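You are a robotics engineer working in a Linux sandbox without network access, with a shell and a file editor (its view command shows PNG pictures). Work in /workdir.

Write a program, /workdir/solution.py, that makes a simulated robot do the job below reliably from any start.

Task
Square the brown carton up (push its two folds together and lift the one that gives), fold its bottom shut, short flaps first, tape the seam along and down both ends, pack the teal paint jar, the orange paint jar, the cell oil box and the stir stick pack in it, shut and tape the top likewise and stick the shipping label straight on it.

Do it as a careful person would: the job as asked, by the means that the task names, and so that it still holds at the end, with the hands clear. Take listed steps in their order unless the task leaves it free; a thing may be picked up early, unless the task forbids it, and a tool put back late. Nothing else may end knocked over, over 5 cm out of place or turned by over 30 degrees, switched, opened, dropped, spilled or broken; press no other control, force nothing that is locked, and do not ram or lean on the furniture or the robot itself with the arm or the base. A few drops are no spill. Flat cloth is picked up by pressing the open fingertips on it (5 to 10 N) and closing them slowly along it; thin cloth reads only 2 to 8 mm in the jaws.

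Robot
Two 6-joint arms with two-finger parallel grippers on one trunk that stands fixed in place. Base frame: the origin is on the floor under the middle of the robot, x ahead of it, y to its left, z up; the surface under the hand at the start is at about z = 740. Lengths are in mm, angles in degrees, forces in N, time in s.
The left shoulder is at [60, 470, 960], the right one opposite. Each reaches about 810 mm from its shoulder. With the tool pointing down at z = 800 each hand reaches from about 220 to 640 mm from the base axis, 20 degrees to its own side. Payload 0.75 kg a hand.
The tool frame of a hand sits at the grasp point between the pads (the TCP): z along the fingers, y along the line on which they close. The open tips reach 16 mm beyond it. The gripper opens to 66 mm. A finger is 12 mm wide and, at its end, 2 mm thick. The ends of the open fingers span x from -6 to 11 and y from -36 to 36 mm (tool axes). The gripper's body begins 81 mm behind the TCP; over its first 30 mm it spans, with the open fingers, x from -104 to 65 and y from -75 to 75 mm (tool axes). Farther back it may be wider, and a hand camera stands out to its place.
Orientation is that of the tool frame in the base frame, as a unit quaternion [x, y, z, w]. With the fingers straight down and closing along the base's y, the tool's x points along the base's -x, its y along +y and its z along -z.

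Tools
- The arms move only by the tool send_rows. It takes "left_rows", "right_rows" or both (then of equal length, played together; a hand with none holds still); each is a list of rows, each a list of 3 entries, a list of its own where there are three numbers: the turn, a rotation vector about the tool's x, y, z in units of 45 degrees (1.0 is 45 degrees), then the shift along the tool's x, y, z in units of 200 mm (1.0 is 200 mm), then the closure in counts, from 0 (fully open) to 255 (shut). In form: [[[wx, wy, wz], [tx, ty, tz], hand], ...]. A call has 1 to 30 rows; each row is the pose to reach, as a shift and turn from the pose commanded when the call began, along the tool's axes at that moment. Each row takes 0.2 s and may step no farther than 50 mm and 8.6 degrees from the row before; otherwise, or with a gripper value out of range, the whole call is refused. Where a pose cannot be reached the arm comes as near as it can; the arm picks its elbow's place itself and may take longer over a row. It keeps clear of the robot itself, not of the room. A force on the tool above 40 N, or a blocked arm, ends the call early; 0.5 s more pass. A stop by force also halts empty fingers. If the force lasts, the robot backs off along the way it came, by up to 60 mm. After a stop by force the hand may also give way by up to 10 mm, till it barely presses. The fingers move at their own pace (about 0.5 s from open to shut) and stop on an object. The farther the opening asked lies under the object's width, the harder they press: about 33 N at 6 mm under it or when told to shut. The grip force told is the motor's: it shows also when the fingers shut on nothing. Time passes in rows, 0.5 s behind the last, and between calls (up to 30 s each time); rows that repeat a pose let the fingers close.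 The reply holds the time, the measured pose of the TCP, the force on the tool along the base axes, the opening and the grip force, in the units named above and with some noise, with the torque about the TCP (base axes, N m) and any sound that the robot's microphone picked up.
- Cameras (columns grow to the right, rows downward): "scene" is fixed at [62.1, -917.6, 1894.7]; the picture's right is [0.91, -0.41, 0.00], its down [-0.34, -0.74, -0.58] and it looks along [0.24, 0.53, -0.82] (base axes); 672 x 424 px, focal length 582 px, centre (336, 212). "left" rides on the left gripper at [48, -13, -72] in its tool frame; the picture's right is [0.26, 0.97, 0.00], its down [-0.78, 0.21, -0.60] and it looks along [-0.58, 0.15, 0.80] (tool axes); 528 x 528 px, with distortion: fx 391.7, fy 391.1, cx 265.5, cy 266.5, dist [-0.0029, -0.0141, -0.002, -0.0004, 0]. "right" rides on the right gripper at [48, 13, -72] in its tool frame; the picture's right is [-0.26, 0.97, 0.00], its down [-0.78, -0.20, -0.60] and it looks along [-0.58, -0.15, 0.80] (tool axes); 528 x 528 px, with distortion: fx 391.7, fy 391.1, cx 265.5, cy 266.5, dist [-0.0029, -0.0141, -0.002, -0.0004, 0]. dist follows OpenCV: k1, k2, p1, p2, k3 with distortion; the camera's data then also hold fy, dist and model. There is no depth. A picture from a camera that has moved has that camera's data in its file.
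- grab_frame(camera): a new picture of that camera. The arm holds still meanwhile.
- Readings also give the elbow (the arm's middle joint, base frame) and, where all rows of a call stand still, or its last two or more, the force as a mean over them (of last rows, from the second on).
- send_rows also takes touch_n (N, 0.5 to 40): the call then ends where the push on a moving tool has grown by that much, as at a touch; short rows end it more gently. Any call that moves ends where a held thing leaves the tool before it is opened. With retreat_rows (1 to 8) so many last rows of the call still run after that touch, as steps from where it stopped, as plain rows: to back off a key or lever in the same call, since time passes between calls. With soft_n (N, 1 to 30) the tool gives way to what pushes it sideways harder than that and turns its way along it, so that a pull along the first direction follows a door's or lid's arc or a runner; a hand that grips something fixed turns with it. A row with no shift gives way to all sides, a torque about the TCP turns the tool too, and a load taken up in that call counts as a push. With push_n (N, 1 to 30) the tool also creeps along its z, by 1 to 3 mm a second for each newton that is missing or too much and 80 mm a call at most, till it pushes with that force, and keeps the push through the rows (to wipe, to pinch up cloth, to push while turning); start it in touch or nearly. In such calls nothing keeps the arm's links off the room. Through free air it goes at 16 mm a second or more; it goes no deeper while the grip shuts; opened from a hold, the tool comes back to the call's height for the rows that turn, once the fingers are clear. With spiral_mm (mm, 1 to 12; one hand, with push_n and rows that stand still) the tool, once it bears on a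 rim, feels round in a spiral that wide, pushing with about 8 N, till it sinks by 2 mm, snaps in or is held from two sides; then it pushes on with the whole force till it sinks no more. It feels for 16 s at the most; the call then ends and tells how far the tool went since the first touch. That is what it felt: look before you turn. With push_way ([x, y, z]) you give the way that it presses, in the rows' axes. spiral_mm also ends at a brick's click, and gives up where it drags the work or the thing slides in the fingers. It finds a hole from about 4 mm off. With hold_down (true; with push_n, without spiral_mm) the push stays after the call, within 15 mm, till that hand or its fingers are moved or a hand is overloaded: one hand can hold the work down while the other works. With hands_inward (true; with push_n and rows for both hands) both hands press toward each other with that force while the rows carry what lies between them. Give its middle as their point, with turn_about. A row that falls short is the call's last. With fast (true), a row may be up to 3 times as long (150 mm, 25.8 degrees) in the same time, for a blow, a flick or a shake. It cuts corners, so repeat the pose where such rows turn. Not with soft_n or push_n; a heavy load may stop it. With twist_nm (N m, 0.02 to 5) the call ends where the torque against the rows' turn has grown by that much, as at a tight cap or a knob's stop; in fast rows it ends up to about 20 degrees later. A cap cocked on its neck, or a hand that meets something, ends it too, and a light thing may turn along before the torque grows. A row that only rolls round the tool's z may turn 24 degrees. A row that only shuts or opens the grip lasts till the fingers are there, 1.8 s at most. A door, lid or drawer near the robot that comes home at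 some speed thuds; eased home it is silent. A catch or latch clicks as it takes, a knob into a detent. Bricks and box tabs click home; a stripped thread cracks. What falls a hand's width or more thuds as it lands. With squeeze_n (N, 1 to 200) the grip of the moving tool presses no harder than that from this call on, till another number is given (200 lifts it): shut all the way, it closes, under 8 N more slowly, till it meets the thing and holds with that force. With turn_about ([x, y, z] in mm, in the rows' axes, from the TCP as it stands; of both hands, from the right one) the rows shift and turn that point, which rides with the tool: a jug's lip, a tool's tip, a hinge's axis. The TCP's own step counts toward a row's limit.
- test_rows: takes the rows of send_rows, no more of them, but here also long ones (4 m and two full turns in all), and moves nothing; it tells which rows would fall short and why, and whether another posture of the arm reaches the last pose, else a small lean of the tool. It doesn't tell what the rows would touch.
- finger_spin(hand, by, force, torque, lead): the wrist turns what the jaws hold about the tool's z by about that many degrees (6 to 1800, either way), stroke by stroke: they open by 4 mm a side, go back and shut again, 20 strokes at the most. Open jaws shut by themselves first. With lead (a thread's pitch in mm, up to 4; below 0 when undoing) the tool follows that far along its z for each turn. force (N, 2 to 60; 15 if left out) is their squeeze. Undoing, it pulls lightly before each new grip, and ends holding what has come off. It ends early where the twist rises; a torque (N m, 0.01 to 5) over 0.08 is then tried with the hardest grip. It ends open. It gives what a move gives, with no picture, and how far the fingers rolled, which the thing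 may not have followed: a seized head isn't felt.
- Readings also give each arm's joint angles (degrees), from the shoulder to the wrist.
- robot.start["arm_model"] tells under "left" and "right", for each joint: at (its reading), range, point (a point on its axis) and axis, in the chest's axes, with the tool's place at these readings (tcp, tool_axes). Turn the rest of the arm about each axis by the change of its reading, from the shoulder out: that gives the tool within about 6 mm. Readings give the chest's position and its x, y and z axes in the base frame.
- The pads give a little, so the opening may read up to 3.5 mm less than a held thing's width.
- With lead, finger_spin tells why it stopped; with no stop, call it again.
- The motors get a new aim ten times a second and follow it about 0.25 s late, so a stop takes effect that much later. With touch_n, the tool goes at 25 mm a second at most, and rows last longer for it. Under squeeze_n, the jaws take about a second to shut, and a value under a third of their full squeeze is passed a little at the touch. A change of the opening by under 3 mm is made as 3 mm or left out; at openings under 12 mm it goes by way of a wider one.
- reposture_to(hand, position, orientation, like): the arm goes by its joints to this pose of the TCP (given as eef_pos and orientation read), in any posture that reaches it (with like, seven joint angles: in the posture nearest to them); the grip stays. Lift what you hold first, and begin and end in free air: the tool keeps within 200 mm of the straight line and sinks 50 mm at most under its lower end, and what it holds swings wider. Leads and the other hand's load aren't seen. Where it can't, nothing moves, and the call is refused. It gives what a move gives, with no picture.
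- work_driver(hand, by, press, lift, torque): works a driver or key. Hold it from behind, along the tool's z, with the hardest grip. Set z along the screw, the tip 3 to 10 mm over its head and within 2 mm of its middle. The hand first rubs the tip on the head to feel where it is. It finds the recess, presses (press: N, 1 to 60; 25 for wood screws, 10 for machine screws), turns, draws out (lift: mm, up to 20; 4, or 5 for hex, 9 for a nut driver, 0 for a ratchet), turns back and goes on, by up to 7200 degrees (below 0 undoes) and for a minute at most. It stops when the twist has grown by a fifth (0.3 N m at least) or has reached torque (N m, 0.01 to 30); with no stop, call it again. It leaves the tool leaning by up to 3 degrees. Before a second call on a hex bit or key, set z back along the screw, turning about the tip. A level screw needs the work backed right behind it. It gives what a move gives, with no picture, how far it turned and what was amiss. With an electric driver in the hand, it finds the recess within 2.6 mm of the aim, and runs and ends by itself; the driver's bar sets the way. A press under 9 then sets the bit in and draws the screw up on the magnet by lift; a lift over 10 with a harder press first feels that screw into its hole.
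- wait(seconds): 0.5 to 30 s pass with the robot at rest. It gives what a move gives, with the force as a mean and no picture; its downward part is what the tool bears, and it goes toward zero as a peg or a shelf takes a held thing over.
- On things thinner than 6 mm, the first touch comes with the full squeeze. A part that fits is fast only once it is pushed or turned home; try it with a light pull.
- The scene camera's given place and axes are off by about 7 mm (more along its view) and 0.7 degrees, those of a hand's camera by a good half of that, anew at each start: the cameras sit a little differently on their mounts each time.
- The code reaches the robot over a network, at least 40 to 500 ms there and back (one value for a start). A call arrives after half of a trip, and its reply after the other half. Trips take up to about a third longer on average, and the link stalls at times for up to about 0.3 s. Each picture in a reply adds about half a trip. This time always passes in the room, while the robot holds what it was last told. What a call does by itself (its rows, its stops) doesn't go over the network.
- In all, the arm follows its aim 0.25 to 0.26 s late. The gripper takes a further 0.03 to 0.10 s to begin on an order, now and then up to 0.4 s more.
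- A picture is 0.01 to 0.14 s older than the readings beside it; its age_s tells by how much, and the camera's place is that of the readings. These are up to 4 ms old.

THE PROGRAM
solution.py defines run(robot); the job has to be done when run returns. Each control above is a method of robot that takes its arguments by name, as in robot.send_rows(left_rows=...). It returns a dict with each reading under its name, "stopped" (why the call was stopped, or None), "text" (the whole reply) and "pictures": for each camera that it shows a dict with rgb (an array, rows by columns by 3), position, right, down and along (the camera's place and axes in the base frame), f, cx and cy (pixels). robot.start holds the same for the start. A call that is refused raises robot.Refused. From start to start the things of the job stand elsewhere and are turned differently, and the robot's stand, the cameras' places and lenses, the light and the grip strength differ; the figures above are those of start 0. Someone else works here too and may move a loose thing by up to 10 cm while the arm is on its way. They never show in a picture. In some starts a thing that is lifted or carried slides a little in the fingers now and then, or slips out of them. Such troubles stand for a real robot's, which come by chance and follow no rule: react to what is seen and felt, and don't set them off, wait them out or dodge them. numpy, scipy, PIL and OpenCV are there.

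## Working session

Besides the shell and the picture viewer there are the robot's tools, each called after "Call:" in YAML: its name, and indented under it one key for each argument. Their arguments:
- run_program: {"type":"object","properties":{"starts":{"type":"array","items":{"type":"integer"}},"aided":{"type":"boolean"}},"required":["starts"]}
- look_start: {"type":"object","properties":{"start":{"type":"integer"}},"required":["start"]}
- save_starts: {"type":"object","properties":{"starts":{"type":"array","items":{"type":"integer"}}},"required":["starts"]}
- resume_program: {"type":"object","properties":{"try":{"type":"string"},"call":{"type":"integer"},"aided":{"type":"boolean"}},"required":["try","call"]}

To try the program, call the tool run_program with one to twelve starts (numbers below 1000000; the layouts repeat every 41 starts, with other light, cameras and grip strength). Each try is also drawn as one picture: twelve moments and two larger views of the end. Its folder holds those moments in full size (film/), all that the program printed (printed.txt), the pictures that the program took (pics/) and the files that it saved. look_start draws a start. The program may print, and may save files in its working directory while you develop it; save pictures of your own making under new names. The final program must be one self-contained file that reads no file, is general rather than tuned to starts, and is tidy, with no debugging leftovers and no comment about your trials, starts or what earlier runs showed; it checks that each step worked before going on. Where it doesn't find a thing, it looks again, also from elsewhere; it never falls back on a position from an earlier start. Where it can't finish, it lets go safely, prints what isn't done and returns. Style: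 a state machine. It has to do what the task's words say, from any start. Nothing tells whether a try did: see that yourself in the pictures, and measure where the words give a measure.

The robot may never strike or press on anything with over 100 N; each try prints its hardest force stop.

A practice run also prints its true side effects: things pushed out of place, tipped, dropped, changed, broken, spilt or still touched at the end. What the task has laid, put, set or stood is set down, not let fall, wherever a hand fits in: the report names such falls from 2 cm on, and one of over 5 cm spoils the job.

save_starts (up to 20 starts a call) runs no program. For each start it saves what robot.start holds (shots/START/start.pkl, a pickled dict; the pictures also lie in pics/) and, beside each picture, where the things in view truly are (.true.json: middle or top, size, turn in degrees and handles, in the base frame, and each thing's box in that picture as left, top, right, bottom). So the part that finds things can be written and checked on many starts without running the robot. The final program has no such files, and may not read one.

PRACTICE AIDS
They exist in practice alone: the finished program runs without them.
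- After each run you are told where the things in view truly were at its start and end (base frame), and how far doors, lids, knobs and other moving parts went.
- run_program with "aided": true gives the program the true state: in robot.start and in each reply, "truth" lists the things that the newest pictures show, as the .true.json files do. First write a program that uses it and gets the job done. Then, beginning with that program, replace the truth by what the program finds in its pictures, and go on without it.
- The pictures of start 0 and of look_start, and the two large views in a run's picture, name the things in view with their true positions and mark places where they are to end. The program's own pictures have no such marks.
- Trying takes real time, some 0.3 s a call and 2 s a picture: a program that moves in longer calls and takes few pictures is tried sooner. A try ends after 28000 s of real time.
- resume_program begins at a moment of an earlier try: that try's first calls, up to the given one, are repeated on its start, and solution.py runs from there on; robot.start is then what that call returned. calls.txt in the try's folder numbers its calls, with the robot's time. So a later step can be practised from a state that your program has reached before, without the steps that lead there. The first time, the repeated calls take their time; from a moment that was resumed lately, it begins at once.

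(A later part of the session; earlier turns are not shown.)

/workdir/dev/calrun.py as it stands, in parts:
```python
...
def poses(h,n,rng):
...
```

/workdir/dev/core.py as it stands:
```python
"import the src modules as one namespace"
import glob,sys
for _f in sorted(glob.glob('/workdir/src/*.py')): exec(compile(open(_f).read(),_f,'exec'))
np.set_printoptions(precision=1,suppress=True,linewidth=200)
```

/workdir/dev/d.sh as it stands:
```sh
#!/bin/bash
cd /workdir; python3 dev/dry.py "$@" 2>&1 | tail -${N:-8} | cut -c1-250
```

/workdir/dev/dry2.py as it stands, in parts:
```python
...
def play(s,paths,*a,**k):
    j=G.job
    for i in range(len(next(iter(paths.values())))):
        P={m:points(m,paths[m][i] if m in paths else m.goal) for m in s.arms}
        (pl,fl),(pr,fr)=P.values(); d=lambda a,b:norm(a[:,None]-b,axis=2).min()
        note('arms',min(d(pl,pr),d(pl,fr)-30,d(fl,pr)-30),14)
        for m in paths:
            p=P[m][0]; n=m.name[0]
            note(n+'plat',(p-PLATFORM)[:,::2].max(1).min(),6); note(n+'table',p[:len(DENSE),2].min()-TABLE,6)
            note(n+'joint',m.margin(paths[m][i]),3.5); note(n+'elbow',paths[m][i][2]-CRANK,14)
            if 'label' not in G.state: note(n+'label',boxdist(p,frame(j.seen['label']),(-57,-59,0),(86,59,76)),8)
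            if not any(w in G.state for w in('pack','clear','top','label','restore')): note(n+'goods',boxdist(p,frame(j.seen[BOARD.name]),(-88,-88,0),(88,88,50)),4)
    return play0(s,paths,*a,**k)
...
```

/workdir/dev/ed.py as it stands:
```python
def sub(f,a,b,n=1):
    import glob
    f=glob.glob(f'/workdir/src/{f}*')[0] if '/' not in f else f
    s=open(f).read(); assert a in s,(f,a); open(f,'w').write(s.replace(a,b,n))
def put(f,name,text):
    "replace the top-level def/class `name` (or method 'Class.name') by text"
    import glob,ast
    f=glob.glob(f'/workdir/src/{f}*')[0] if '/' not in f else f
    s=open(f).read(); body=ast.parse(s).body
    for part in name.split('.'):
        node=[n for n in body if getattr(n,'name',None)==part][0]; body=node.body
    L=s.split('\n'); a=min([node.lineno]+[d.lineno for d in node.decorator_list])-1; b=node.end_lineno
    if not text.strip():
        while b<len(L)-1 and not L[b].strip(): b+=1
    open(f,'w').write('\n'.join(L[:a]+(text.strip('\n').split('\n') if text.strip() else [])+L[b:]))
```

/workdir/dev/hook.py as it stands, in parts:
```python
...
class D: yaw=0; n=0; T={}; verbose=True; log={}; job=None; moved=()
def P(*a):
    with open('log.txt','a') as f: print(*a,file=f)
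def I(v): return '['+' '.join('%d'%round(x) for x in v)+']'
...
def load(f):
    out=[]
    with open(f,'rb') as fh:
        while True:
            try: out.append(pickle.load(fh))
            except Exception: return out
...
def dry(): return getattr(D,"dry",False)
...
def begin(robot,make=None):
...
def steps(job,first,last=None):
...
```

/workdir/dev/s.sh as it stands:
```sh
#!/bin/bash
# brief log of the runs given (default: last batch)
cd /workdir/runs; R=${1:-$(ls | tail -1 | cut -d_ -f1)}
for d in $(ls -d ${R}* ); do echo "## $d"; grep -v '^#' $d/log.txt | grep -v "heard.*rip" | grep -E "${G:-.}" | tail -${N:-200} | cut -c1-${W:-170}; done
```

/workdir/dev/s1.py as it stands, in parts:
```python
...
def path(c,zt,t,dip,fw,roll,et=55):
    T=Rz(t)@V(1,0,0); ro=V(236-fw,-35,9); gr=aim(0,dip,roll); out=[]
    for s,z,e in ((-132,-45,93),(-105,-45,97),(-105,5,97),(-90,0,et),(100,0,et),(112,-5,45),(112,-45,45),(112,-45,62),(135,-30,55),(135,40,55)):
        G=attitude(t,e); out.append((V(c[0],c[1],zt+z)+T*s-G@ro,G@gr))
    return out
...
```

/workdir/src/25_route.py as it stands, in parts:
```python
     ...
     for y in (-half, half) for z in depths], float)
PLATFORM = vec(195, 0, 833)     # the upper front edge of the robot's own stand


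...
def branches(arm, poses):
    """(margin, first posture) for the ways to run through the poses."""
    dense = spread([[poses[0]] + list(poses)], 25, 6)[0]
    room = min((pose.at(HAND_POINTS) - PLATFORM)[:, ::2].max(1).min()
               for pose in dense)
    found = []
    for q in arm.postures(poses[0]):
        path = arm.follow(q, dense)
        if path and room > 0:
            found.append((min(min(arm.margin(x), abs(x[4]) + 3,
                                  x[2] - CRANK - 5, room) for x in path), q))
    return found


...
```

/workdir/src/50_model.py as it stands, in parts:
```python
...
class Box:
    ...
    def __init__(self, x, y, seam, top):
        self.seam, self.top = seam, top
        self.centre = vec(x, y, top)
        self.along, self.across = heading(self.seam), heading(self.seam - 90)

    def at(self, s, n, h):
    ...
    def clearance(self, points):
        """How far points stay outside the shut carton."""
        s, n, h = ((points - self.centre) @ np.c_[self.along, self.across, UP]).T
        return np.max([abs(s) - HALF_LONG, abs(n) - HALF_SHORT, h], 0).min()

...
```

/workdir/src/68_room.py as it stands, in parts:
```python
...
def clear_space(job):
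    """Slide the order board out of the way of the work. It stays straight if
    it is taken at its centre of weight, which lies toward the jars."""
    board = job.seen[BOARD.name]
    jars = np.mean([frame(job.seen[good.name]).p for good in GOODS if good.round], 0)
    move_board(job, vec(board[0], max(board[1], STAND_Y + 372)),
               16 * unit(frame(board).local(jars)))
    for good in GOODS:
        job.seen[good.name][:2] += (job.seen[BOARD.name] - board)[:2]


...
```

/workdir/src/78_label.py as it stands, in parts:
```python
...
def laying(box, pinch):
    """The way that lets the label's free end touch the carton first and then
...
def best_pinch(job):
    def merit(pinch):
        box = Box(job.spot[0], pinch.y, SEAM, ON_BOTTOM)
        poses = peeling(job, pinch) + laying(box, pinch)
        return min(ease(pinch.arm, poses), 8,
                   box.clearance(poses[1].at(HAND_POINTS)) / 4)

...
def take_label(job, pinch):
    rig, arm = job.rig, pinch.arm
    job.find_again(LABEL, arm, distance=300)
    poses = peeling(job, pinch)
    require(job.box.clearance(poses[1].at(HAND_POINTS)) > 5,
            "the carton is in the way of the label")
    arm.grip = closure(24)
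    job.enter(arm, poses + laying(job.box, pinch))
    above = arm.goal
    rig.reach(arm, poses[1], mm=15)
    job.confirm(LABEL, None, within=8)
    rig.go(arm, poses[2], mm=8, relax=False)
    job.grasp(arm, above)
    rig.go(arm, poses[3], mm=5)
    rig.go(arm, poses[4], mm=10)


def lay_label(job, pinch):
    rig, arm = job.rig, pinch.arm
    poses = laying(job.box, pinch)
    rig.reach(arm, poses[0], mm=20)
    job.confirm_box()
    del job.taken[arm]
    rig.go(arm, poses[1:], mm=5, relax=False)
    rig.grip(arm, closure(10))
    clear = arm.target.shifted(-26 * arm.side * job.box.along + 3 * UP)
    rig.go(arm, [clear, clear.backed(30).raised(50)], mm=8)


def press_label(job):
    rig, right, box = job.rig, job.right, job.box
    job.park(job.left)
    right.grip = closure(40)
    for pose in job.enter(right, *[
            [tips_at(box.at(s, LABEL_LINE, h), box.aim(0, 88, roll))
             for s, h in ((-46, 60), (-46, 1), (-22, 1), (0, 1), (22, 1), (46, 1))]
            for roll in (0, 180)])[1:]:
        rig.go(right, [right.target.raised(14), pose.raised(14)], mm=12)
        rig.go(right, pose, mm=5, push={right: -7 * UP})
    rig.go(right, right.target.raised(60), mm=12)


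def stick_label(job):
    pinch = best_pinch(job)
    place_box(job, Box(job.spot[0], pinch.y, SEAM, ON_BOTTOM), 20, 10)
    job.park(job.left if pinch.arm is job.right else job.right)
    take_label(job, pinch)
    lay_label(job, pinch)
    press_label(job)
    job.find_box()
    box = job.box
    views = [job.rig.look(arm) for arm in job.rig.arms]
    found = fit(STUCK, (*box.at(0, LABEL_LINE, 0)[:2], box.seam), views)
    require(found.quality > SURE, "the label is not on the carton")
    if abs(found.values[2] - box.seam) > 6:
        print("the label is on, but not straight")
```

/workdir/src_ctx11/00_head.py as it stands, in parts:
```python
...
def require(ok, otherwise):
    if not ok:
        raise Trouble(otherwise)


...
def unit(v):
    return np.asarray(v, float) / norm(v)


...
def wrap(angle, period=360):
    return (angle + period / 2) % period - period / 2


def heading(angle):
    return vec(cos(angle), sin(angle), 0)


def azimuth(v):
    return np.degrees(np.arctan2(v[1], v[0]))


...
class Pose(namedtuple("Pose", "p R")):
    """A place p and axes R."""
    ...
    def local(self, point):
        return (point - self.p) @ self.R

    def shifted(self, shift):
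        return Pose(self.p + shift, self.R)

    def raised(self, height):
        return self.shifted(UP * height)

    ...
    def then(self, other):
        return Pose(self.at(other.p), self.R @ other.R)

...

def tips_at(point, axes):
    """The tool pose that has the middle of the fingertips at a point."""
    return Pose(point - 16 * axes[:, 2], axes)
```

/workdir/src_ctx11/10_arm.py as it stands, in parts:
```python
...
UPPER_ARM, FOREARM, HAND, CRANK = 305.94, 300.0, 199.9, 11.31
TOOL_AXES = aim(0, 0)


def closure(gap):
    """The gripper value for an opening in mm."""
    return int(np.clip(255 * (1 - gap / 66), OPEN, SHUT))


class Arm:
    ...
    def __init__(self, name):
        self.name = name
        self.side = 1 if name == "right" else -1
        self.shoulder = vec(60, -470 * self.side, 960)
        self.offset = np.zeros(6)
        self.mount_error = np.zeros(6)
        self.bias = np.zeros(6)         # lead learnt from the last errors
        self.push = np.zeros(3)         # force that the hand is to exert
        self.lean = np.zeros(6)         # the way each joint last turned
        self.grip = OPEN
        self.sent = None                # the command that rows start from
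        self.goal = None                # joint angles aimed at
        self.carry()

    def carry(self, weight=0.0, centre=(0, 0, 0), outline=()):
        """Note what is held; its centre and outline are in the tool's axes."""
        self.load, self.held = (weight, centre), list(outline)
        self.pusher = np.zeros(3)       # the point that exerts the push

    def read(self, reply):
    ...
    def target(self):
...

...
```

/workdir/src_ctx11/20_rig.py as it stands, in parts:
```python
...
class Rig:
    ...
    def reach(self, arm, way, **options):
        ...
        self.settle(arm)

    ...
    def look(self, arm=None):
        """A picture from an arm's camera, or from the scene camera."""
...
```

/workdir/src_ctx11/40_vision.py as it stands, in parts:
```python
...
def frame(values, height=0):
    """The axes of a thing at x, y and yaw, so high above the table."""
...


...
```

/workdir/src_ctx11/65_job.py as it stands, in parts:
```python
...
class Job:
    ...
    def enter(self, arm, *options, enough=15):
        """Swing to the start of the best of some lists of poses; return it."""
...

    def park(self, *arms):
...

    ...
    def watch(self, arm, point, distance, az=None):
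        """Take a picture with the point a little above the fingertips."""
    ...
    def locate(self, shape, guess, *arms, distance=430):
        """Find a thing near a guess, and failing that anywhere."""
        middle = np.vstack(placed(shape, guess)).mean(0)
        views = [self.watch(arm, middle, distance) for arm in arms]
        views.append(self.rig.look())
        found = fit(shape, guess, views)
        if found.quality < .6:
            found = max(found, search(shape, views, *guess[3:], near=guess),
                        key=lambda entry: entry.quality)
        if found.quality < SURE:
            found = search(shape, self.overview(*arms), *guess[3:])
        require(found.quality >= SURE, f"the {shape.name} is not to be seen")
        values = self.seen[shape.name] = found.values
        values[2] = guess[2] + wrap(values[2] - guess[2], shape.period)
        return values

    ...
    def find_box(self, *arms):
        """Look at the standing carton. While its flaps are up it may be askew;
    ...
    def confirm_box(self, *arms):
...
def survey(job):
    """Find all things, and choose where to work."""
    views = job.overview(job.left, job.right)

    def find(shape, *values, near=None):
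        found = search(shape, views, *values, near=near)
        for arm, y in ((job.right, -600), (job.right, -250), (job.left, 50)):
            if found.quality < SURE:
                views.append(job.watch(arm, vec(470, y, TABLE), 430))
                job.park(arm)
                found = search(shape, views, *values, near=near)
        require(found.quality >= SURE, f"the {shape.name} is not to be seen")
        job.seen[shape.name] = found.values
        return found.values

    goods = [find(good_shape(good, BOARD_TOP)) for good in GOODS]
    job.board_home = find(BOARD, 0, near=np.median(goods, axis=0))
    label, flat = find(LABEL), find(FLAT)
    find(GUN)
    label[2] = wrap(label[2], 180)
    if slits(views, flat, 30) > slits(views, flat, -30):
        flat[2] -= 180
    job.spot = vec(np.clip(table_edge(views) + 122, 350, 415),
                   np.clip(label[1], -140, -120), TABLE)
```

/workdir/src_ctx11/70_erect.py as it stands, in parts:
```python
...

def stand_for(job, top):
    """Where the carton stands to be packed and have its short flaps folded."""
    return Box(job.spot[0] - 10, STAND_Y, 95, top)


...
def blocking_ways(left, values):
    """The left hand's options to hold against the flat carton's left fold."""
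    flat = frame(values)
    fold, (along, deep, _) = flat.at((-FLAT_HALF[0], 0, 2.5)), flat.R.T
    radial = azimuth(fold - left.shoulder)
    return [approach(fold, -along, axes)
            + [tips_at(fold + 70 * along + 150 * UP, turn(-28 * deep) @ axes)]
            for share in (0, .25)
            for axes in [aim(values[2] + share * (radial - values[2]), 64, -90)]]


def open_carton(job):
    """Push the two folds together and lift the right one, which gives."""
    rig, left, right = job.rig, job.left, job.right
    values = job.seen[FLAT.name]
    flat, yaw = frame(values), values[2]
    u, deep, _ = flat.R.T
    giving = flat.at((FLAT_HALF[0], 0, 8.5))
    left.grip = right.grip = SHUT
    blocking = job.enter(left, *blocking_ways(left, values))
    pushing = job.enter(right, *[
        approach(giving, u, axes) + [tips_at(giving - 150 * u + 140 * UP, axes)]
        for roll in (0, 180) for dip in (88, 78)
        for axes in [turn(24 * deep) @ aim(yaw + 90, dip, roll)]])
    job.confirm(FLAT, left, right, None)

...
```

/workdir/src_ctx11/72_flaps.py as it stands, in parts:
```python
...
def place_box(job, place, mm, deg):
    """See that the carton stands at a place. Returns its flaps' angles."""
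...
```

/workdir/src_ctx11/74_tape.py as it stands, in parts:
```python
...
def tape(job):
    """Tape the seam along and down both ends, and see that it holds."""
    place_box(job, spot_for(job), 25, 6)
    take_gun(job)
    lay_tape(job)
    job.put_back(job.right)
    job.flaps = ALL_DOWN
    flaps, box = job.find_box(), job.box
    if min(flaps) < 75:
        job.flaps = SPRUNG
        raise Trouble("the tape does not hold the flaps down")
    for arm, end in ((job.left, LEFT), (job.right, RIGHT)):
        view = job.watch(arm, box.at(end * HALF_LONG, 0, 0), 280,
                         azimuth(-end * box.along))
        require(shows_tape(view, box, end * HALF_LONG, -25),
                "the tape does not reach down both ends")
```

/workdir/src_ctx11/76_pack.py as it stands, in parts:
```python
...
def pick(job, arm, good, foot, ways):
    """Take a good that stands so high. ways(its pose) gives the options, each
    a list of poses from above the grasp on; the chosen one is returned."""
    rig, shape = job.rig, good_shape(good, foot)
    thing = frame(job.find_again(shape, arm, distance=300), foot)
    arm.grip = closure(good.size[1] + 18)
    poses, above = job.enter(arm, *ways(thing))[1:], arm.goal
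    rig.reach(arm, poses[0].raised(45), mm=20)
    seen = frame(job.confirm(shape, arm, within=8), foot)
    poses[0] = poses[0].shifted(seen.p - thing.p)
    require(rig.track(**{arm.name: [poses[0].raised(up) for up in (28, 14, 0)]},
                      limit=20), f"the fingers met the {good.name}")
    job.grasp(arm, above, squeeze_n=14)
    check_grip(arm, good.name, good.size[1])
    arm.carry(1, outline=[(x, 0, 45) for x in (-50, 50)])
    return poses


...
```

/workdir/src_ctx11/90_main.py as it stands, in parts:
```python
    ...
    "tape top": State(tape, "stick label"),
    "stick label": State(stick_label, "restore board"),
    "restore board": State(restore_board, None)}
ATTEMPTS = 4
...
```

Call:
resume_program:
  try: "116_start46"
  call: 715
  aided: true

```text
start 46: the program ran to its end; ended at 1637 s after 85 calls; force stops 0; side effects: none; picture: runs/117_start46/film.png
truly, at the start (base frame, mm): brown carton middle [457.0, -317.0, 742.0], turned -59.0 degrees; teal paint jar middle [445.0, 121.0, 769.0], turned -96.0 degrees; brown carton inside top [419.0, -340.0, 818.0], turned -59.0 degrees; orange paint jar middle [434.0, 21.0, 769.0], turned -96.0 degrees; cell oil box middle [347.0, 146.0, 766.0], turned -96.0 degrees; stir stick pack middle [336.0, 44.0, 761.0], turned -96.0 degrees; shipping label middle [564.0, -69.0, 815.0], turned -80.0 degrees; order board middle [385.0, 77.0, 744.0], turned -96.0 degrees; brown carton left bottom flap middle [369.0, -335.0, 748.0], turned to 0.0 degrees (shut 90.0, open 0.0); brown carton front bottom flap middle [381.0, -362.0, 742.0], turned to 0.0 degrees (shut 90.0, open 0.0); brown carton left wall middle [441.0, -291.0, 748.0], turned to 2.0 degrees (shut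 90.0, open 0.0); rumpled yellow t-shirt middle [607.0, 133.0, 776.0], its own corners (two of the hem, then the upper outer ends) [[607.0, 213.0, 742.0], [618.0, 140.0, 742.0], [515.0, 86.0, 741.0], [690.0, 188.0, 741.0]], the middle of its top edge [594.0, 51.0, 745.0], 19% lying open; label feeder middle [589.0, -65.0, 777.0], turned -80.0 degrees; brown carton left top flap middle [514.0, -247.0, 748.0], turned to 0.0 degrees (shut 90.0, open 0.0); brown carton front top flap middle [533.0, -271.0, 742.0], turned to 0.0 degrees (shut 90.0, open 0.0); brown carton back bottom flap middle [458.0, -491.0, 751.0], turned to 0.0 degrees (shut 90.0, open 0.0)
truly, at the end (base frame, mm): brown carton middle [417.0, -261.0, 792.0], turned -39.0 degrees; shipping label middle [392.0, -296.0, 845.0], turned 49.0 degrees; brown carton back top flap middle [347.0, -353.0, 843.0], turned to 90.6 degrees (shut 90.0, open 0.0); brown carton right top flap middle [423.0, -366.0, 834.0], turned to 97.3 degrees (shut 90.0, open 0.0); brown carton front top flap middle [393.0, -291.0, 843.0], turned to 90.5 degrees (shut 90.0, open 0.0); brown carton back wall middle [323.0, -382.0, 792.0], turned to 91.1 degrees (shut 90.0, open 0.0); brown carton left top flap middle [317.0, -278.0, 837.0], turned to 93.4 degrees (shut 90.0, open 0.0); brown carton right wall middle [453.0, -389.0, 792.0], turned to 88.9 degrees (shut 90.0, open 0.0); brown carton left wall middle [287.0, -255.0, 792.0], turned to 88.9 degrees (shut 90.0, open 0.0)
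truly, parts that move: brown carton left bottom flap turns from 90 (shut) to 0 (open) degrees: 0 at the start, 0 to 91.7 on the way, 89.7 at the end; brown carton front bottom flap turns from 90 (shut) to 0 (open) degrees: 0 at the start, 0 to 90.4 on the way, 90 at the end; brown carton left wall turns from 90 (shut) to 0 (open) degrees: 2 at the start, 2 to 89 on the way, 88.9 at the end; brown carton left top flap turns from 90 (shut) to 0 (open) degrees: 0 at the start, 0 to 165.4 on the way, 93.4 at the end; brown carton front top flap turns from 90 (shut) to 0 (open) degrees: 0 at the start, -1.6 to 90.6 on the way, 90.5 at the end; brown carton back bottom flap turns from 90 (shut) to 0 (open) degrees: 0 at the start, 0 to 90.5 on the way, 90 at the end; brown carton back top flap turns from 90 (shut) to 0 (open) degrees: 0.8 at the start, -1.4 to 90.7 on the way, 90.6 at the end; brown carton right top flap turns from 90 (shut) to 0 (open) degrees: -0 at the start, -1.8 to 170.9 on the way, 97.3 at the end
```

```bash
cd /workdir && dev/s.sh; cat runs/117_start46/printed.txt; ls runs/117_start46/*.png | tr '\n' ' ' | sed 's/runs.117_start46.//g'
```

```text
## 117_start46
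resumed from /workdir/runs/116_start46/states.bin 718 dist 1.4
== stick label @718
  loc #723 carton q67 [355 -105 142 -2 87 87] d[-2 2 -1] W88 T:94,97,90,90
  loc #736 carton q79 [364 -319 141 -2 90 90] d[-1 -1 -1] W88 T:93,97,90,90
  loc #740 label q93 [568 -72 9] d[-1 -2 -1] 
  con #744 label q76 [568 -70 9] d[-1 0 -1] 
  con #752 carton q78 [364 -318 141 -3 90 91]  
   lab 754 ('[13 32 26]', np.float64(0.20396393699127202), 32)
   lab 756 ('[10 33 18]', np.float64(0.20396393699127202), 22)
   lab 758 ('[5 33 12]', np.float64(-0.796036063008728), 13)
   lab 760 ('[5 33 6]', np.float64(-1.796036063008728), 4)
   lab 763 ('[-7 36 2]', np.float64(-1.796036063008728), 3)
   lab 765 ('[-7 36 -2]', np.float64(-1.796036063008728), 0)
  loc #783 carton q69 [374 -324 140 -2 90 89]  W88 T:93,97,90,90
== restore board @781
  loc #788 order  q83 [395 145 172 -7] d[2 1 -1] 
  loc #799 order  q91 [389 68 172 -5] d[1 1 -1] 
END 803
L720_left.png L722_right.png L723_scene.png L733_left.png L735_right.png L736_scene.png L739_right.png L740_scene.png L744_scene.png L752_scene.png L754_scene.png L756_scene.png L758_scene.png L760_scene.png L763_scene.png L765_scene.png L780_left.png L782_right.png L783_scene.png L784_left.png L785_right.png L787_left.png L788_scene.png L798_left.png L799_scene.png film.png 
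```

```bash
cd /workdir && python3 - <<'E'
import cv2,numpy as np
r='runs/117_start46/'
a=[cv2.resize(cv2.imread(r+f'L{n}_scene.png')[150:370,150:430],None,fx=1.5,fy=1.5) for n in(752,760,763,765)]
b=[cv2.resize(cv2.imread(r+f),(560,560)) for f in('L784_left.png','L785_right.png','L798_left.png')]
cv2.imwrite('dev/a.png',np.vstack([np.hstack(a),np.hstack(b)]))
E
```

```text
(no output)
```

View /workdir/dev/a.png

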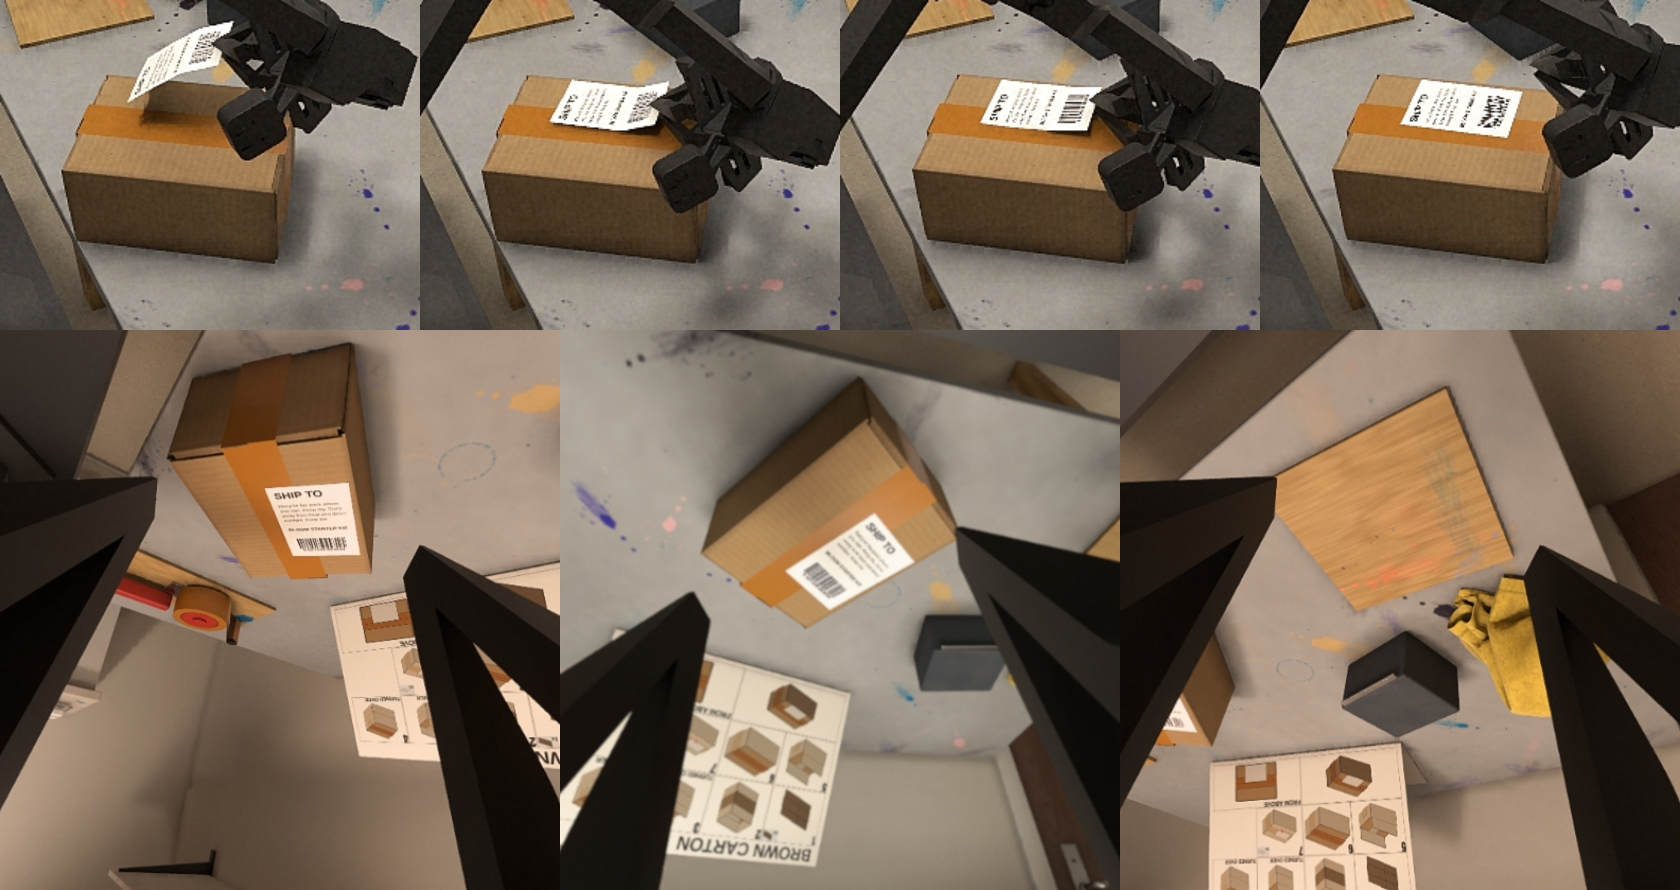

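```bash
cd /workdir && python3 - <<'E'
import sys; sys.path.insert(0,'dev')
from ed import *
put('78','press_label','')
put('78','stick_label','''
def stick_label(job):
    pinch = best_pinch(job)
    place_box(job, Box(job.spot[0], pinch.y, SEAM, ON_BOTTOM), 25, 10)
    job.park(job.left if pinch.arm is job.right else job.right)
    take_label(job, pinch)
    lay_label(job, pinch)


def press_label(job):
    """Press the label on from end to end, and see that it is straight."""
    rig, right = job.rig, job.right

    def find_label():
        job.find_box(right)
        box = job.box
        label = frame(job.locate(STUCK, (*box.at(0, LABEL_LINE, 0)[:2], box.seam),
                                 right, distance=300), box.top - TABLE)
        require(box.clearance([label.p - 20 * UP]) < -15,
                "the label is not on the carton")
        return label

    job.park(job.left)
    label = find_label()
    right.grip = closure(40)
    for pose in job.enter(right, *[
            [label.then(tips_at(vec(s, 0, 14), aim(0, 88, roll)))
             for s in range(-48, 49, 16)] for roll in (0, 180)]):
        rig.go(right, pose, mm=12)
        rig.go(right, pose.raised(-14), mm=5, push={right: -10 * UP})
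        rig.go(right, pose, mm=8)
    rig.go(right, right.target.raised(50))
    require(abs(wrap(azimuth(find_label().R[:, 0]) - job.box.seam)) < 8,
            "the label is not straight")
''')
sub('90','''State(stick_label, "restore board"),
''','''State(stick_label, "press label"),
    "press label": State(press_label, "restore board"),
''')
sub('78','''    rig.go(arm, poses[4], mm=10)
''','''    rig.go(arm, poses[4], mm=10)
    rig.reach(arm, laying(job.box, pinch)[0], mm=20)
    require(fit(LABEL, job.seen[LABEL.name], [rig.look()], 8, 99).quality < .6,
            "the label has stayed on its feeder")
''')
sub('78','''    poses = laying(job.box, pinch)
    rig.reach(arm, poses[0], mm=20)
    job.confirm_box()
    del job.taken[arm]
    rig.go(arm, poses[1:], mm=5, relax=False)
''','''    try:
        job.confirm_box()
    except Trouble:
        job.find_box(None)
        rig.reach(arm, laying(job.box, pinch)[0], mm=20)
    del job.taken[arm]
    rig.go(arm, laying(job.box, pinch)[1:], mm=5, relax=False)
''')
sub('65','''        views = [self.watch(arm, middle, distance) for arm in arms]
''','''        arms = list(filter(None, arms))
        views = [self.watch(arm, middle, distance) for arm in arms]
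''')
E
cat > dev/exp.py <<'E'
from hook import *
FIRST='stick label'; LAST='press label'
def run(robot):
    j=begin(robot); D.top=True; D.tries=1
    g0=Rig.go
    def go(s,arm,way,**k):
        fr=sys._getframe(1).f_code.co_name
        g0(s,arm,way,**k)
        if fr=='lay_label' and not dry():
            s.look(); t=D.T.get('shipping label'); P('   lab',D.n,t and t['n']==D.n and (I((vec(*t['centre'])-j.box.centre)@np.c_[j.box.along,j.box.across,UP]),t['yaw']+90-j.box.seam,t.get('tilt')))
    Rig.go=go
    core.best_pinch=lambda j:Pinch(j.left,-40,-90,-220)
    steps(j,FIRST or getattr(j,'state','calibrate'),LAST); P(D.T.get('shipping label'))
E
dev/d.sh 116_start46 717
```

```text
dry end 790
```

Call:
resume_program:
  try: "116_start46"
  call: 715
  aided: true

```text
start 46: the program ran to its end; ended at 1606 s after 76 calls; force stops 0; side effects: order board was pushed out of place; picture: runs/118_start46/film.png
truly, at the start (base frame, mm): brown carton middle [457.0, -317.0, 742.0], turned -59.0 degrees; teal paint jar middle [445.0, 121.0, 769.0], turned -96.0 degrees; brown carton inside top [419.0, -340.0, 818.0], turned -59.0 degrees; orange paint jar middle [434.0, 21.0, 769.0], turned -96.0 degrees; cell oil box middle [347.0, 146.0, 766.0], turned -96.0 degrees; stir stick pack middle [336.0, 44.0, 761.0], turned -96.0 degrees; shipping label middle [564.0, -69.0, 815.0], turned -80.0 degrees; order board middle [385.0, 77.0, 744.0], turned -96.0 degrees; brown carton left bottom flap middle [369.0, -335.0, 748.0], turned to 0.0 degrees (shut 90.0, open 0.0); brown carton front bottom flap middle [381.0, -362.0, 742.0], turned to 0.0 degrees (shut 90.0, open 0.0); brown carton left wall middle [441.0, -291.0, 748.0], turned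 to 2.0 degrees (shut 90.0, open 0.0); rumpled yellow t-shirt middle [607.0, 133.0, 776.0], its own corners (two of the hem, then the upper outer ends) [[607.0, 213.0, 742.0], [618.0, 140.0, 742.0], [515.0, 86.0, 741.0], [690.0, 188.0, 741.0]], the middle of its top edge [594.0, 51.0, 745.0], 19% lying open; label feeder middle [589.0, -65.0, 777.0], turned -80.0 degrees; brown carton left top flap middle [514.0, -247.0, 748.0], turned to 0.0 degrees (shut 90.0, open 0.0); brown carton front top flap middle [533.0, -271.0, 742.0], turned to 0.0 degrees (shut 90.0, open 0.0); brown carton back bottom flap middle [458.0, -491.0, 751.0], turned to 0.0 degrees (shut 90.0, open 0.0)
truly, at the end (base frame, mm): brown carton middle [406.0, -161.0, 792.0], turned -38.0 degrees; shipping label middle [381.0, -194.0, 845.0], turned -128.0 degrees; brown carton back top flap middle [336.0, -253.0, 843.0], turned to 90.6 degrees (shut 90.0, open 0.0); brown carton left top flap middle [305.0, -179.0, 837.0], turned to 93.7 degrees (shut 90.0, open 0.0); brown carton front top flap middle [382.0, -191.0, 843.0], turned to 90.5 degrees (shut 90.0, open 0.0); brown carton right top flap middle [412.0, -266.0, 834.0], turned to 97.3 degrees (shut 90.0, open 0.0); brown carton back wall middle [312.0, -283.0, 792.0], turned to 91.1 degrees (shut 90.0, open 0.0); brown carton left wall middle [275.0, -156.0, 792.0], turned to 88.9 degrees (shut 90.0, open 0.0); brown carton right wall middle [442.0, -289.0, 792.0], turned to 88.9 degrees (shut 90.0, open 0.0); brown carton front bottom flap middle [382.0, -191.0, 742.0], turned to 90.0 degrees (shut 90.0, open 0.0); label feeder middle [589.0, -65.0, 777.0], turned -80.0 degrees
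truly, parts that move: brown carton left bottom flap turns from 90 (shut) to 0 (open) degrees: 0 at the start, 0 to 0 on the way, 0 at the end; brown carton front bottom flap turns from 90 (shut) to 0 (open) degrees: 0 at the start, 0 to 90 on the way, 90 at the end; brown carton left wall turns from 90 (shut) to 0 (open) degrees: 2 at the start, 2 to 88.9 on the way, 88.9 at the end; brown carton left top flap turns from 90 (shut) to 0 (open) degrees: 0 at the start, 0 to 94.4 on the way, 93.7 at the end; brown carton front top flap turns from 90 (shut) to 0 (open) degrees: 0 at the start, 0 to 90.5 on the way, 90.5 at the end; brown carton back bottom flap turns from 90 (shut) to 0 (open) degrees: 0 at the start, 0 to 0 on the way, 0 at the end; brown carton right top flap turns from 90 (shut) to 0 (open) degrees: 97.3 at the start, 97.3 to 97.3 on the way, 97.3 at the end; brown carton right wall turns from 90 (shut) to 0 (open) degrees: 88.9 at the start, 88.9 to 88.9 on the way, 88.9 at the end
```

```bash
cd /workdir && W=500 dev/s.sh; cat runs/118_start46/printed.txt
```

```text
## 118_start46
resumed from /workdir/runs/117_start46/states.bin 718 dist 0.0
== stick label @718
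  loc #723 carton q68 [355 -105 142 -2 87 87] d[-1 1 -1] W88 T:94,97,90,90
  loc #736 carton q85 [364 -226 140 -2 91 90] d[-2 1 -1] W88 T:94,97,90,90
  loc #740 label q89 [568 -72 9] d[-1 -2 -1] 
  con #744 label q64 [568 -70 9] d[-1 0 -1] 
  con #752 carton q80 [365 -226 141 -3 90 90]  
   lab 754 ('[3 34 8]', np.float64(-180.49090614893336), 8)
   lab 757 ('[7 36 -2]', np.float64(-178.49090614893336), 0)
== press label @756
  loc #761 carton q70 [361 -223 141 -2 87 89]  W88 B:-,-,90,- T:93,97,90,90
  loc #764 label  q94 [383 -197 141]  
  loc #790 carton q72 [361 -223 141 -2 87 89]  W88 B:-,-,90,- T:93,97,90,90
  loc #793 label  q87 [384 -197 141]  
END 794
{'name': 'shipping label', 'centre': [np.float64(381.0), np.float64(-194.0), np.float64(845.0)], 'size': [76.0, 114.0, 0.0], 'yaw': -128.0, 'tilt': 0, 'foot_top_z': [844.0, 845.0], 'fixed': 1, 'n': 794}
```

```bash
cd /workdir && cat solution.py; cat > dev/build.sh <<'E'
#!/bin/bash
# build.sh final|dev
cd /workdir
if [ "$1" = final ]; then python3 - <<'P'
import glob
open('/workdir/solution.py','w').write('\n\n\n'.join(open(f).read().strip('\n') for f in sorted(glob.glob('/workdir/src/*.py')))+'\n')
P
python3 -m pyflakes solution.py 2>/dev/null; python3 -c "import solution"; wc solution.py; else cp dev/stub.py solution.py; fi
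E
chmod +x dev/build.sh; cp solution.py dev/stub.py; time python3 dev/dry2.py 2>&1 | cut -c1-260
```

```text
import sys,traceback; sys.path.insert(0,'/workdir/dev')
import exp
def run(robot):
    try: exp.run(robot)
    except Exception as e: exp.P('FAILED',exp.D.n,repr(e)[:300],[(f.filename.split('/')[-1],f.lineno) for f in traceback.extract_tb(e.__traceback__) if 'hook' not in f.filename][1:])
0 x357 c619 p147  
1 x350 c601 p144  
2 x350 c619 p147  
3 x350 c619 p147  
4 x396 c238 p52  FAIL tape bottom: Trouble("out of the right arm's reach") [('74', 142), ('65', 68), ('65', 34)]
5 x351 c622 p150  
6 x360 c584 p140  
7 x350 c584 p140  
8 x350 c592 p142  
9 x357 c629 p150  
10 x354 c584 p140 gives51:llabel=1 gives54:llabel=1 press44:llabel=1 open_cart85:llabel=6 bring103:llabel=6 
11 x357 c601 p144 gives51:llabel=1 gives54:llabel=1 press44:llabel=1 open_cart85:llabel=6 
12 x354 c619 p147  
13 x350 c629 p150  
14 x350 c609 p144 turn_over65:lgoods=2 
15 x366 c593 p142  
16 x350 c611 p147  
17 x350 c622 p150  
18 x402 c238 p52  FAIL tape bottom: Trouble("out of the right arm's reach") [('74', 142), ('65', 68), ('65', 34)]
19 x351 c619 p147  
20 x411 c239 p52  FAIL tape bottom: Trouble("out of the right arm's reach") [('74', 142), ('65', 68), ('65', 34)]
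21 x360 c594 p143  
22 x381 c604 p146 tape142:relbow=13 place_box138:relbow=14 
23 x354 c611 p147  
24 x357 c623 p150  
25 x378 c629 p150  
26 x360 c619 p147 gives51:llabel=5 gives54:llabel=5 press44:llabel=6 open_cart85:llabel=6 
27 x357 c629 p150  
28 x351 c594 p143  
29 x411 c228 p49  FAIL tape bottom: Trouble("out of the right arm's reach") [('74', 142), ('65', 68), ('65', 34)]
30 x415 c249 p55  FAIL tape bottom: Trouble("out of the right arm's reach") [('74', 142), ('65', 68), ('65', 34)]
31 x369 c639 p151  
32 x360 c611 p147  
33 x357 c639 p153 turn_over65:lgoods=2 
34 x369 c649 p154  
35 x369 c585 p140 gives51:llabel=1 gives54:llabel=1 press44:llabel=1 open_cart85:llabel=5 
36 x350 c594 p143  
37 x369 c595 p143  
38 x402 c238 p52  FAIL tape bottom: Trouble("out of the right arm's reach") [('74', 142), ('65', 68), ('65', 34)]
39 x363 c594 p143  
40 x369 c612 p147  
real	2m53.941s
user	5m33.925s
sys	0m0.143s
```

```bash
cd /workdir && python3 - <<'E'
import sys; sys.path.insert(0,'dev')
from ed import *
put('65','Job.watch','''
    def watch(self, arm, point, distance, *azimuths):
        """Take a picture with the point a little above the fingertips."""
        def facing(axes):
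            camera = Pose(np.zeros(3), axes).then(arm.mount)
            sight = camera.R @ unit((0, -.22, 1))
            return [Pose(point - distance * sight - camera.p, axes)]

        arm.grip = OPEN
        self.enter(arm, *[facing(aim(az, dip))
                          for az in azimuths or [azimuth(point - arm.shoulder)]
                          for dip in (80, 70, 60, 50, 90)])
        return self.rig.look(arm)
''')
sub('74','''                         azimuth(-end * box.along))''','''                         *azimuth(-end * box.along) - vec(0, 20, 40))''')
E
V=1 python3 dev/dry2.py 4 18 20 29 30 38 10 11 35 26 2>&1 | cut -c1-300; python3 -c "
import json;S=json.load(open('/workdir/dev/sites.json'))
for s in(10,11,35,26): print(S[s])"
```

```text
4 x396 c618 p147  [ 404 -277  -97] [ 404 -277  -97] [ 396 -225  -90]
18 x402 c611 p147 bring103:llabel=1 [ 457 -279  -98] [ 457 -279  -98] [ 402 -225  -90]
20 x411 c611 p147 turn_over65:lgoods=1 [ 408 -355  -92] [ 408 -355  -92] [ 396 -210  -92]
29 x411 c600 p144 bring103:llabel=1 [ 436 -204  -79] [ 436 -204  -79]
30 x415 c629 p150 bring103:llabel=-7 [ 535 -273 -103] [ 535 -273 -103] [ 415 -225 -103] [ 415 -225  -90]
38 x402 c611 p147  [ 398 -316  -95] [ 398 -316  -95] [ 387 -225  -95]
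10 x354 c584 p140 gives51:llabel=1 gives54:llabel=1 press44:llabel=1 open_cart85:llabel=6 bring103:llabel=6 [ 377 -172 -103] [ 377 -172 -103]
11 x357 c601 p144 gives51:llabel=1 gives54:llabel=1 press44:llabel=1 open_cart85:llabel=6 [ 378 -205  -94] [ 378 -205  -94]
35 x369 c585 p140 gives51:llabel=1 gives54:llabel=1 press44:llabel=1 open_cart85:llabel=5 [ 365 -255  -96] [ 365 -255  -96]
26 x360 c619 p147 gives51:llabel=5 gives54:llabel=5 press44:llabel=6 open_cart85:llabel=6 [ 355 -327  -96] [ 355 -327  -96] [ 360 -240  -96]
{'s': 10, 'e': 220.0, 'l': 387.0, 'flat': [377.48813880715306, -172.08807677719466, -103.0], 'board': [379.45857777635126, 166.94700085563323, -93.0], 'label': [546.0, 94.0, -15.0]}
{'s': 11, 'e': 223.0, 'l': 483.0, 'flat': [378.1598647057528, -204.92146685110038, -94.0], 'board': [365.0, 123.0, -90.0], 'label': [554.0, 53.0, 0.0]}
{'s': 35, 'e': 235.0, 'l': 354.0, 'flat': [365.41658959881414, -255.2406587680311, -96.0], 'board': [353.153164700982, 187.31026212107076, -100.0], 'label': [534.0, 11.0, -12.0]}
{'s': 26, 'e': 226.0, 'l': 324.0, 'flat': [355.41658959881414, -327.2406587680311, -96.0], 'board': [368.57660117121037, 84.14111711572508, -98.0], 'label': [542.0, 1.0, 1.0]}
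```

```bash
cd /workdir && python3 - <<'E'
import sys; sys.path.insert(0,'dev')
from ed import *
sub('10','''        self.carry()
''','''        self.obstacles = [PLATFORM]
        self.carry()
''')
sub('10','''TOOL_AXES = aim(0, 0)
''','''TOOL_AXES = aim(0, 0)
PLATFORM = Block(Pose(np.zeros(3), np.eye(3)), vec(195, 999, 833))  # robot's stand
''')
sub('00','''def tips_at(point''','''class Block(namedtuple("Block", "pose half")):
    """A cuboid, by its middle and its half sizes."""

    def clearance(self, points):
        return (np.abs(self.pose.local(points)) - self.half).max(-1).min()


def tips_at(point''')
sub('25','''PLATFORM = vec(195, 0, 833)     # the upper front edge of the robot's own stand
''','''BODY_POINTS = HAND_POINTS[HAND_POINTS[:, 2] < 0]
''')
sub('25','''    room = min((pose.at(HAND_POINTS) - PLATFORM)[:, ::2].max(1).min()
               for pose in dense)
''','''    swept = np.vstack([pose.at(BODY_POINTS) for pose in dense])
    room = min(block.clearance(swept) for block in arm.obstacles)
''')
put('50','Box.clearance','')
sub('50','''        self.along, self.across = heading(self.seam), heading(self.seam - 90)
''','''        self.along, self.across = heading(seam), heading(seam - 90)
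        self.block = Block(frame((x, y, seam)),
                           vec(HALF_LONG, HALF_SHORT, top - TABLE))
''')
sub('78','box.clearance(poses[1].at(HAND_POINTS))','box.block.clearance(poses[1].at(BODY_POINTS))',2)
sub('78','box.clearance([label.p - 20 * UP])','box.block.clearance(label.p - 20 * UP)')
sub('65','''    label[2] = wrap(label[2], 180)
''','''    label[2] = wrap(label[2], 180)
    feeder = frame(label).shifted(15 * heading(label[2]))
    for arm in job.rig.arms:
        arm.obstacles = [PLATFORM, Block(feeder, vec(72, 59, LABEL_HEIGHT))]
''')
sub('70','flat.at((-FLAT_HALF[0], 0, 2.5))','flat.at((-FLAT_HALF[0], PUSH_LINE, 2.5))')
sub('70','flat.at((FLAT_HALF[0], 0, 8.5))','flat.at((FLAT_HALF[0], PUSH_LINE, 8.5))')
sub('70','''
def stand_for''','''
PUSH_LINE = -18         # off the flat carton's middle, away from the label feeder


def stand_for''')
E
V=1 python3 dev/dry2.py -u 'fold bottom short flaps' 2>&1 | cut -c1-200 | grep -E "=|FAIL|(\[.*){4}"
```

```text
    result = (True, func(*args, **kwds))
    return f'{s} x{j.spot[0]:.0f} c{G.calls} p{G.pics} '+' '.join(f"{a}:{b}={v:.0f}" for (a,b),v in G.low.items())+' '+err+G.path
    for l in p.imap(one,[int(x) for x in a] or range(41)): print(l,flush=True)
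```

```bash
cd /workdir && sed -i "s/(p-PLATFORM)\[:,::2\].max(1).min()/PLATFORM.clearance(p)/" dev/dry2.py; V=1 python3 dev/dry2.py -u 'fold bottom short flaps' 0 2>&1 | tail -12 | cut -c1-200
```

```text
0 x357 c91 p24  [ 366 -337  -83] [ 366 -337  -83] [ 357 -225  -83]
```

```bash
cd /workdir && V=1 python3 dev/dry2.py 2>&1 | cut -c1-250 | grep -E "=|FAIL|(\[.*){4}"
```

```text
5 x351 c622 p150  [ 496 -381  -59] [ 496 -381  -59] [ 396 -195  -59] [ 366 -225  -90]
9 x357 c629 p150  [ 431 -322  -62] [ 431 -322  -62] [ 402 -225  -62] [ 357 -225  -90]
10 x354 c594 p143 bring103:llabel=6 [ 377 -172 -103] [ 377 -172 -103] [ 354 -225  -90]
13 x350 c629 p150  [ 439 -258 -119] [ 439 -258 -119] [ 410 -225 -119] [ 350 -225  -90]
14 x350 c609 p144 turn_over65:lgoods=2 [ 404 -262  -87] [ 404 -262  -87]
17 x350 c622 p150  [ 418 -310 -112] [ 418 -310 -112] [ 395 -255 -112] [ 350 -225  -90]
18 x402 c611 p147 bring103:llabel=1 [ 457 -279  -98] [ 457 -279  -98] [ 402 -225  -90]
20 x411 c611 p147 turn_over65:lgoods=1 [ 408 -355  -92] [ 408 -355  -92] [ 396 -210  -92]
22 x381 c604 p146  [ 443 -315  -62] [ 443 -315  -62] [ 396 -225  -62] [ 381 -225  -90]
24 x357 c623 p150  [ 421 -370  -54] [ 421 -370  -54] [ 387 -240  -54] [ 357 -270  -90]
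25 x378 c629 p150  [ 407 -323 -110] [ 407 -323 -110] [ 393 -225 -110] [ 378 -240  -90]
27 x357 c629 p150  [ 375 -431  -77] [ 375 -431  -77] [ 372 -195  -77] [ 342 -225  -90]
29 x411 c600 p144 bring103:llabel=1 [ 436 -204  -79] [ 436 -204  -79]
30 x415 c629 p150 bring103:llabel=-7 [ 535 -273 -103] [ 535 -273 -103] [ 415 -225 -103] [ 415 -225  -90]
33 x357 c639 p153 turn_over65:lgoods=2 [ 511 -270    1] [ 511 -270    1] [ 402 -240    1] [ 432 -210  -44] [ 357 -225  -89]
34 x369 c649 p154  [ 398 -392 -101] [ 398 -392 -101] [ 354 -225 -101] [ 354 -225  -90]
```

```bash
cd /workdir && python3 - <<'E'
import sys; sys.path.insert(0,'dev')
from ed import *
sub('76','outline=[(x, 0, 45) for x in (-50, 50)])','outline=[(x * good.size[0], 0, 45) for x in (-.5, .5)])')
sub('68','STAND_Y + 372','STAND_Y + 380')
E
python3 dev/dry2.py 10 18 29 30 14 20 33 2>&1 | cut -c1-250; cat > dev/exp.py <<'E'
from hook import *
FIRST=None; LAST=None
def run(robot):
    j=begin(robot); D.top=True; D.tries=3
    steps(j,FIRST or getattr(j,'state','calibrate'),LAST)
E
```

```text
10 x354 c594 p143  
18 x402 c611 p147  
29 x411 c600 p144  
30 x415 c629 p150  
14 x350 c609 p144  
20 x411 c611 p147 turn_over65:lgoods=4 
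33 x357 c639 p153  
```

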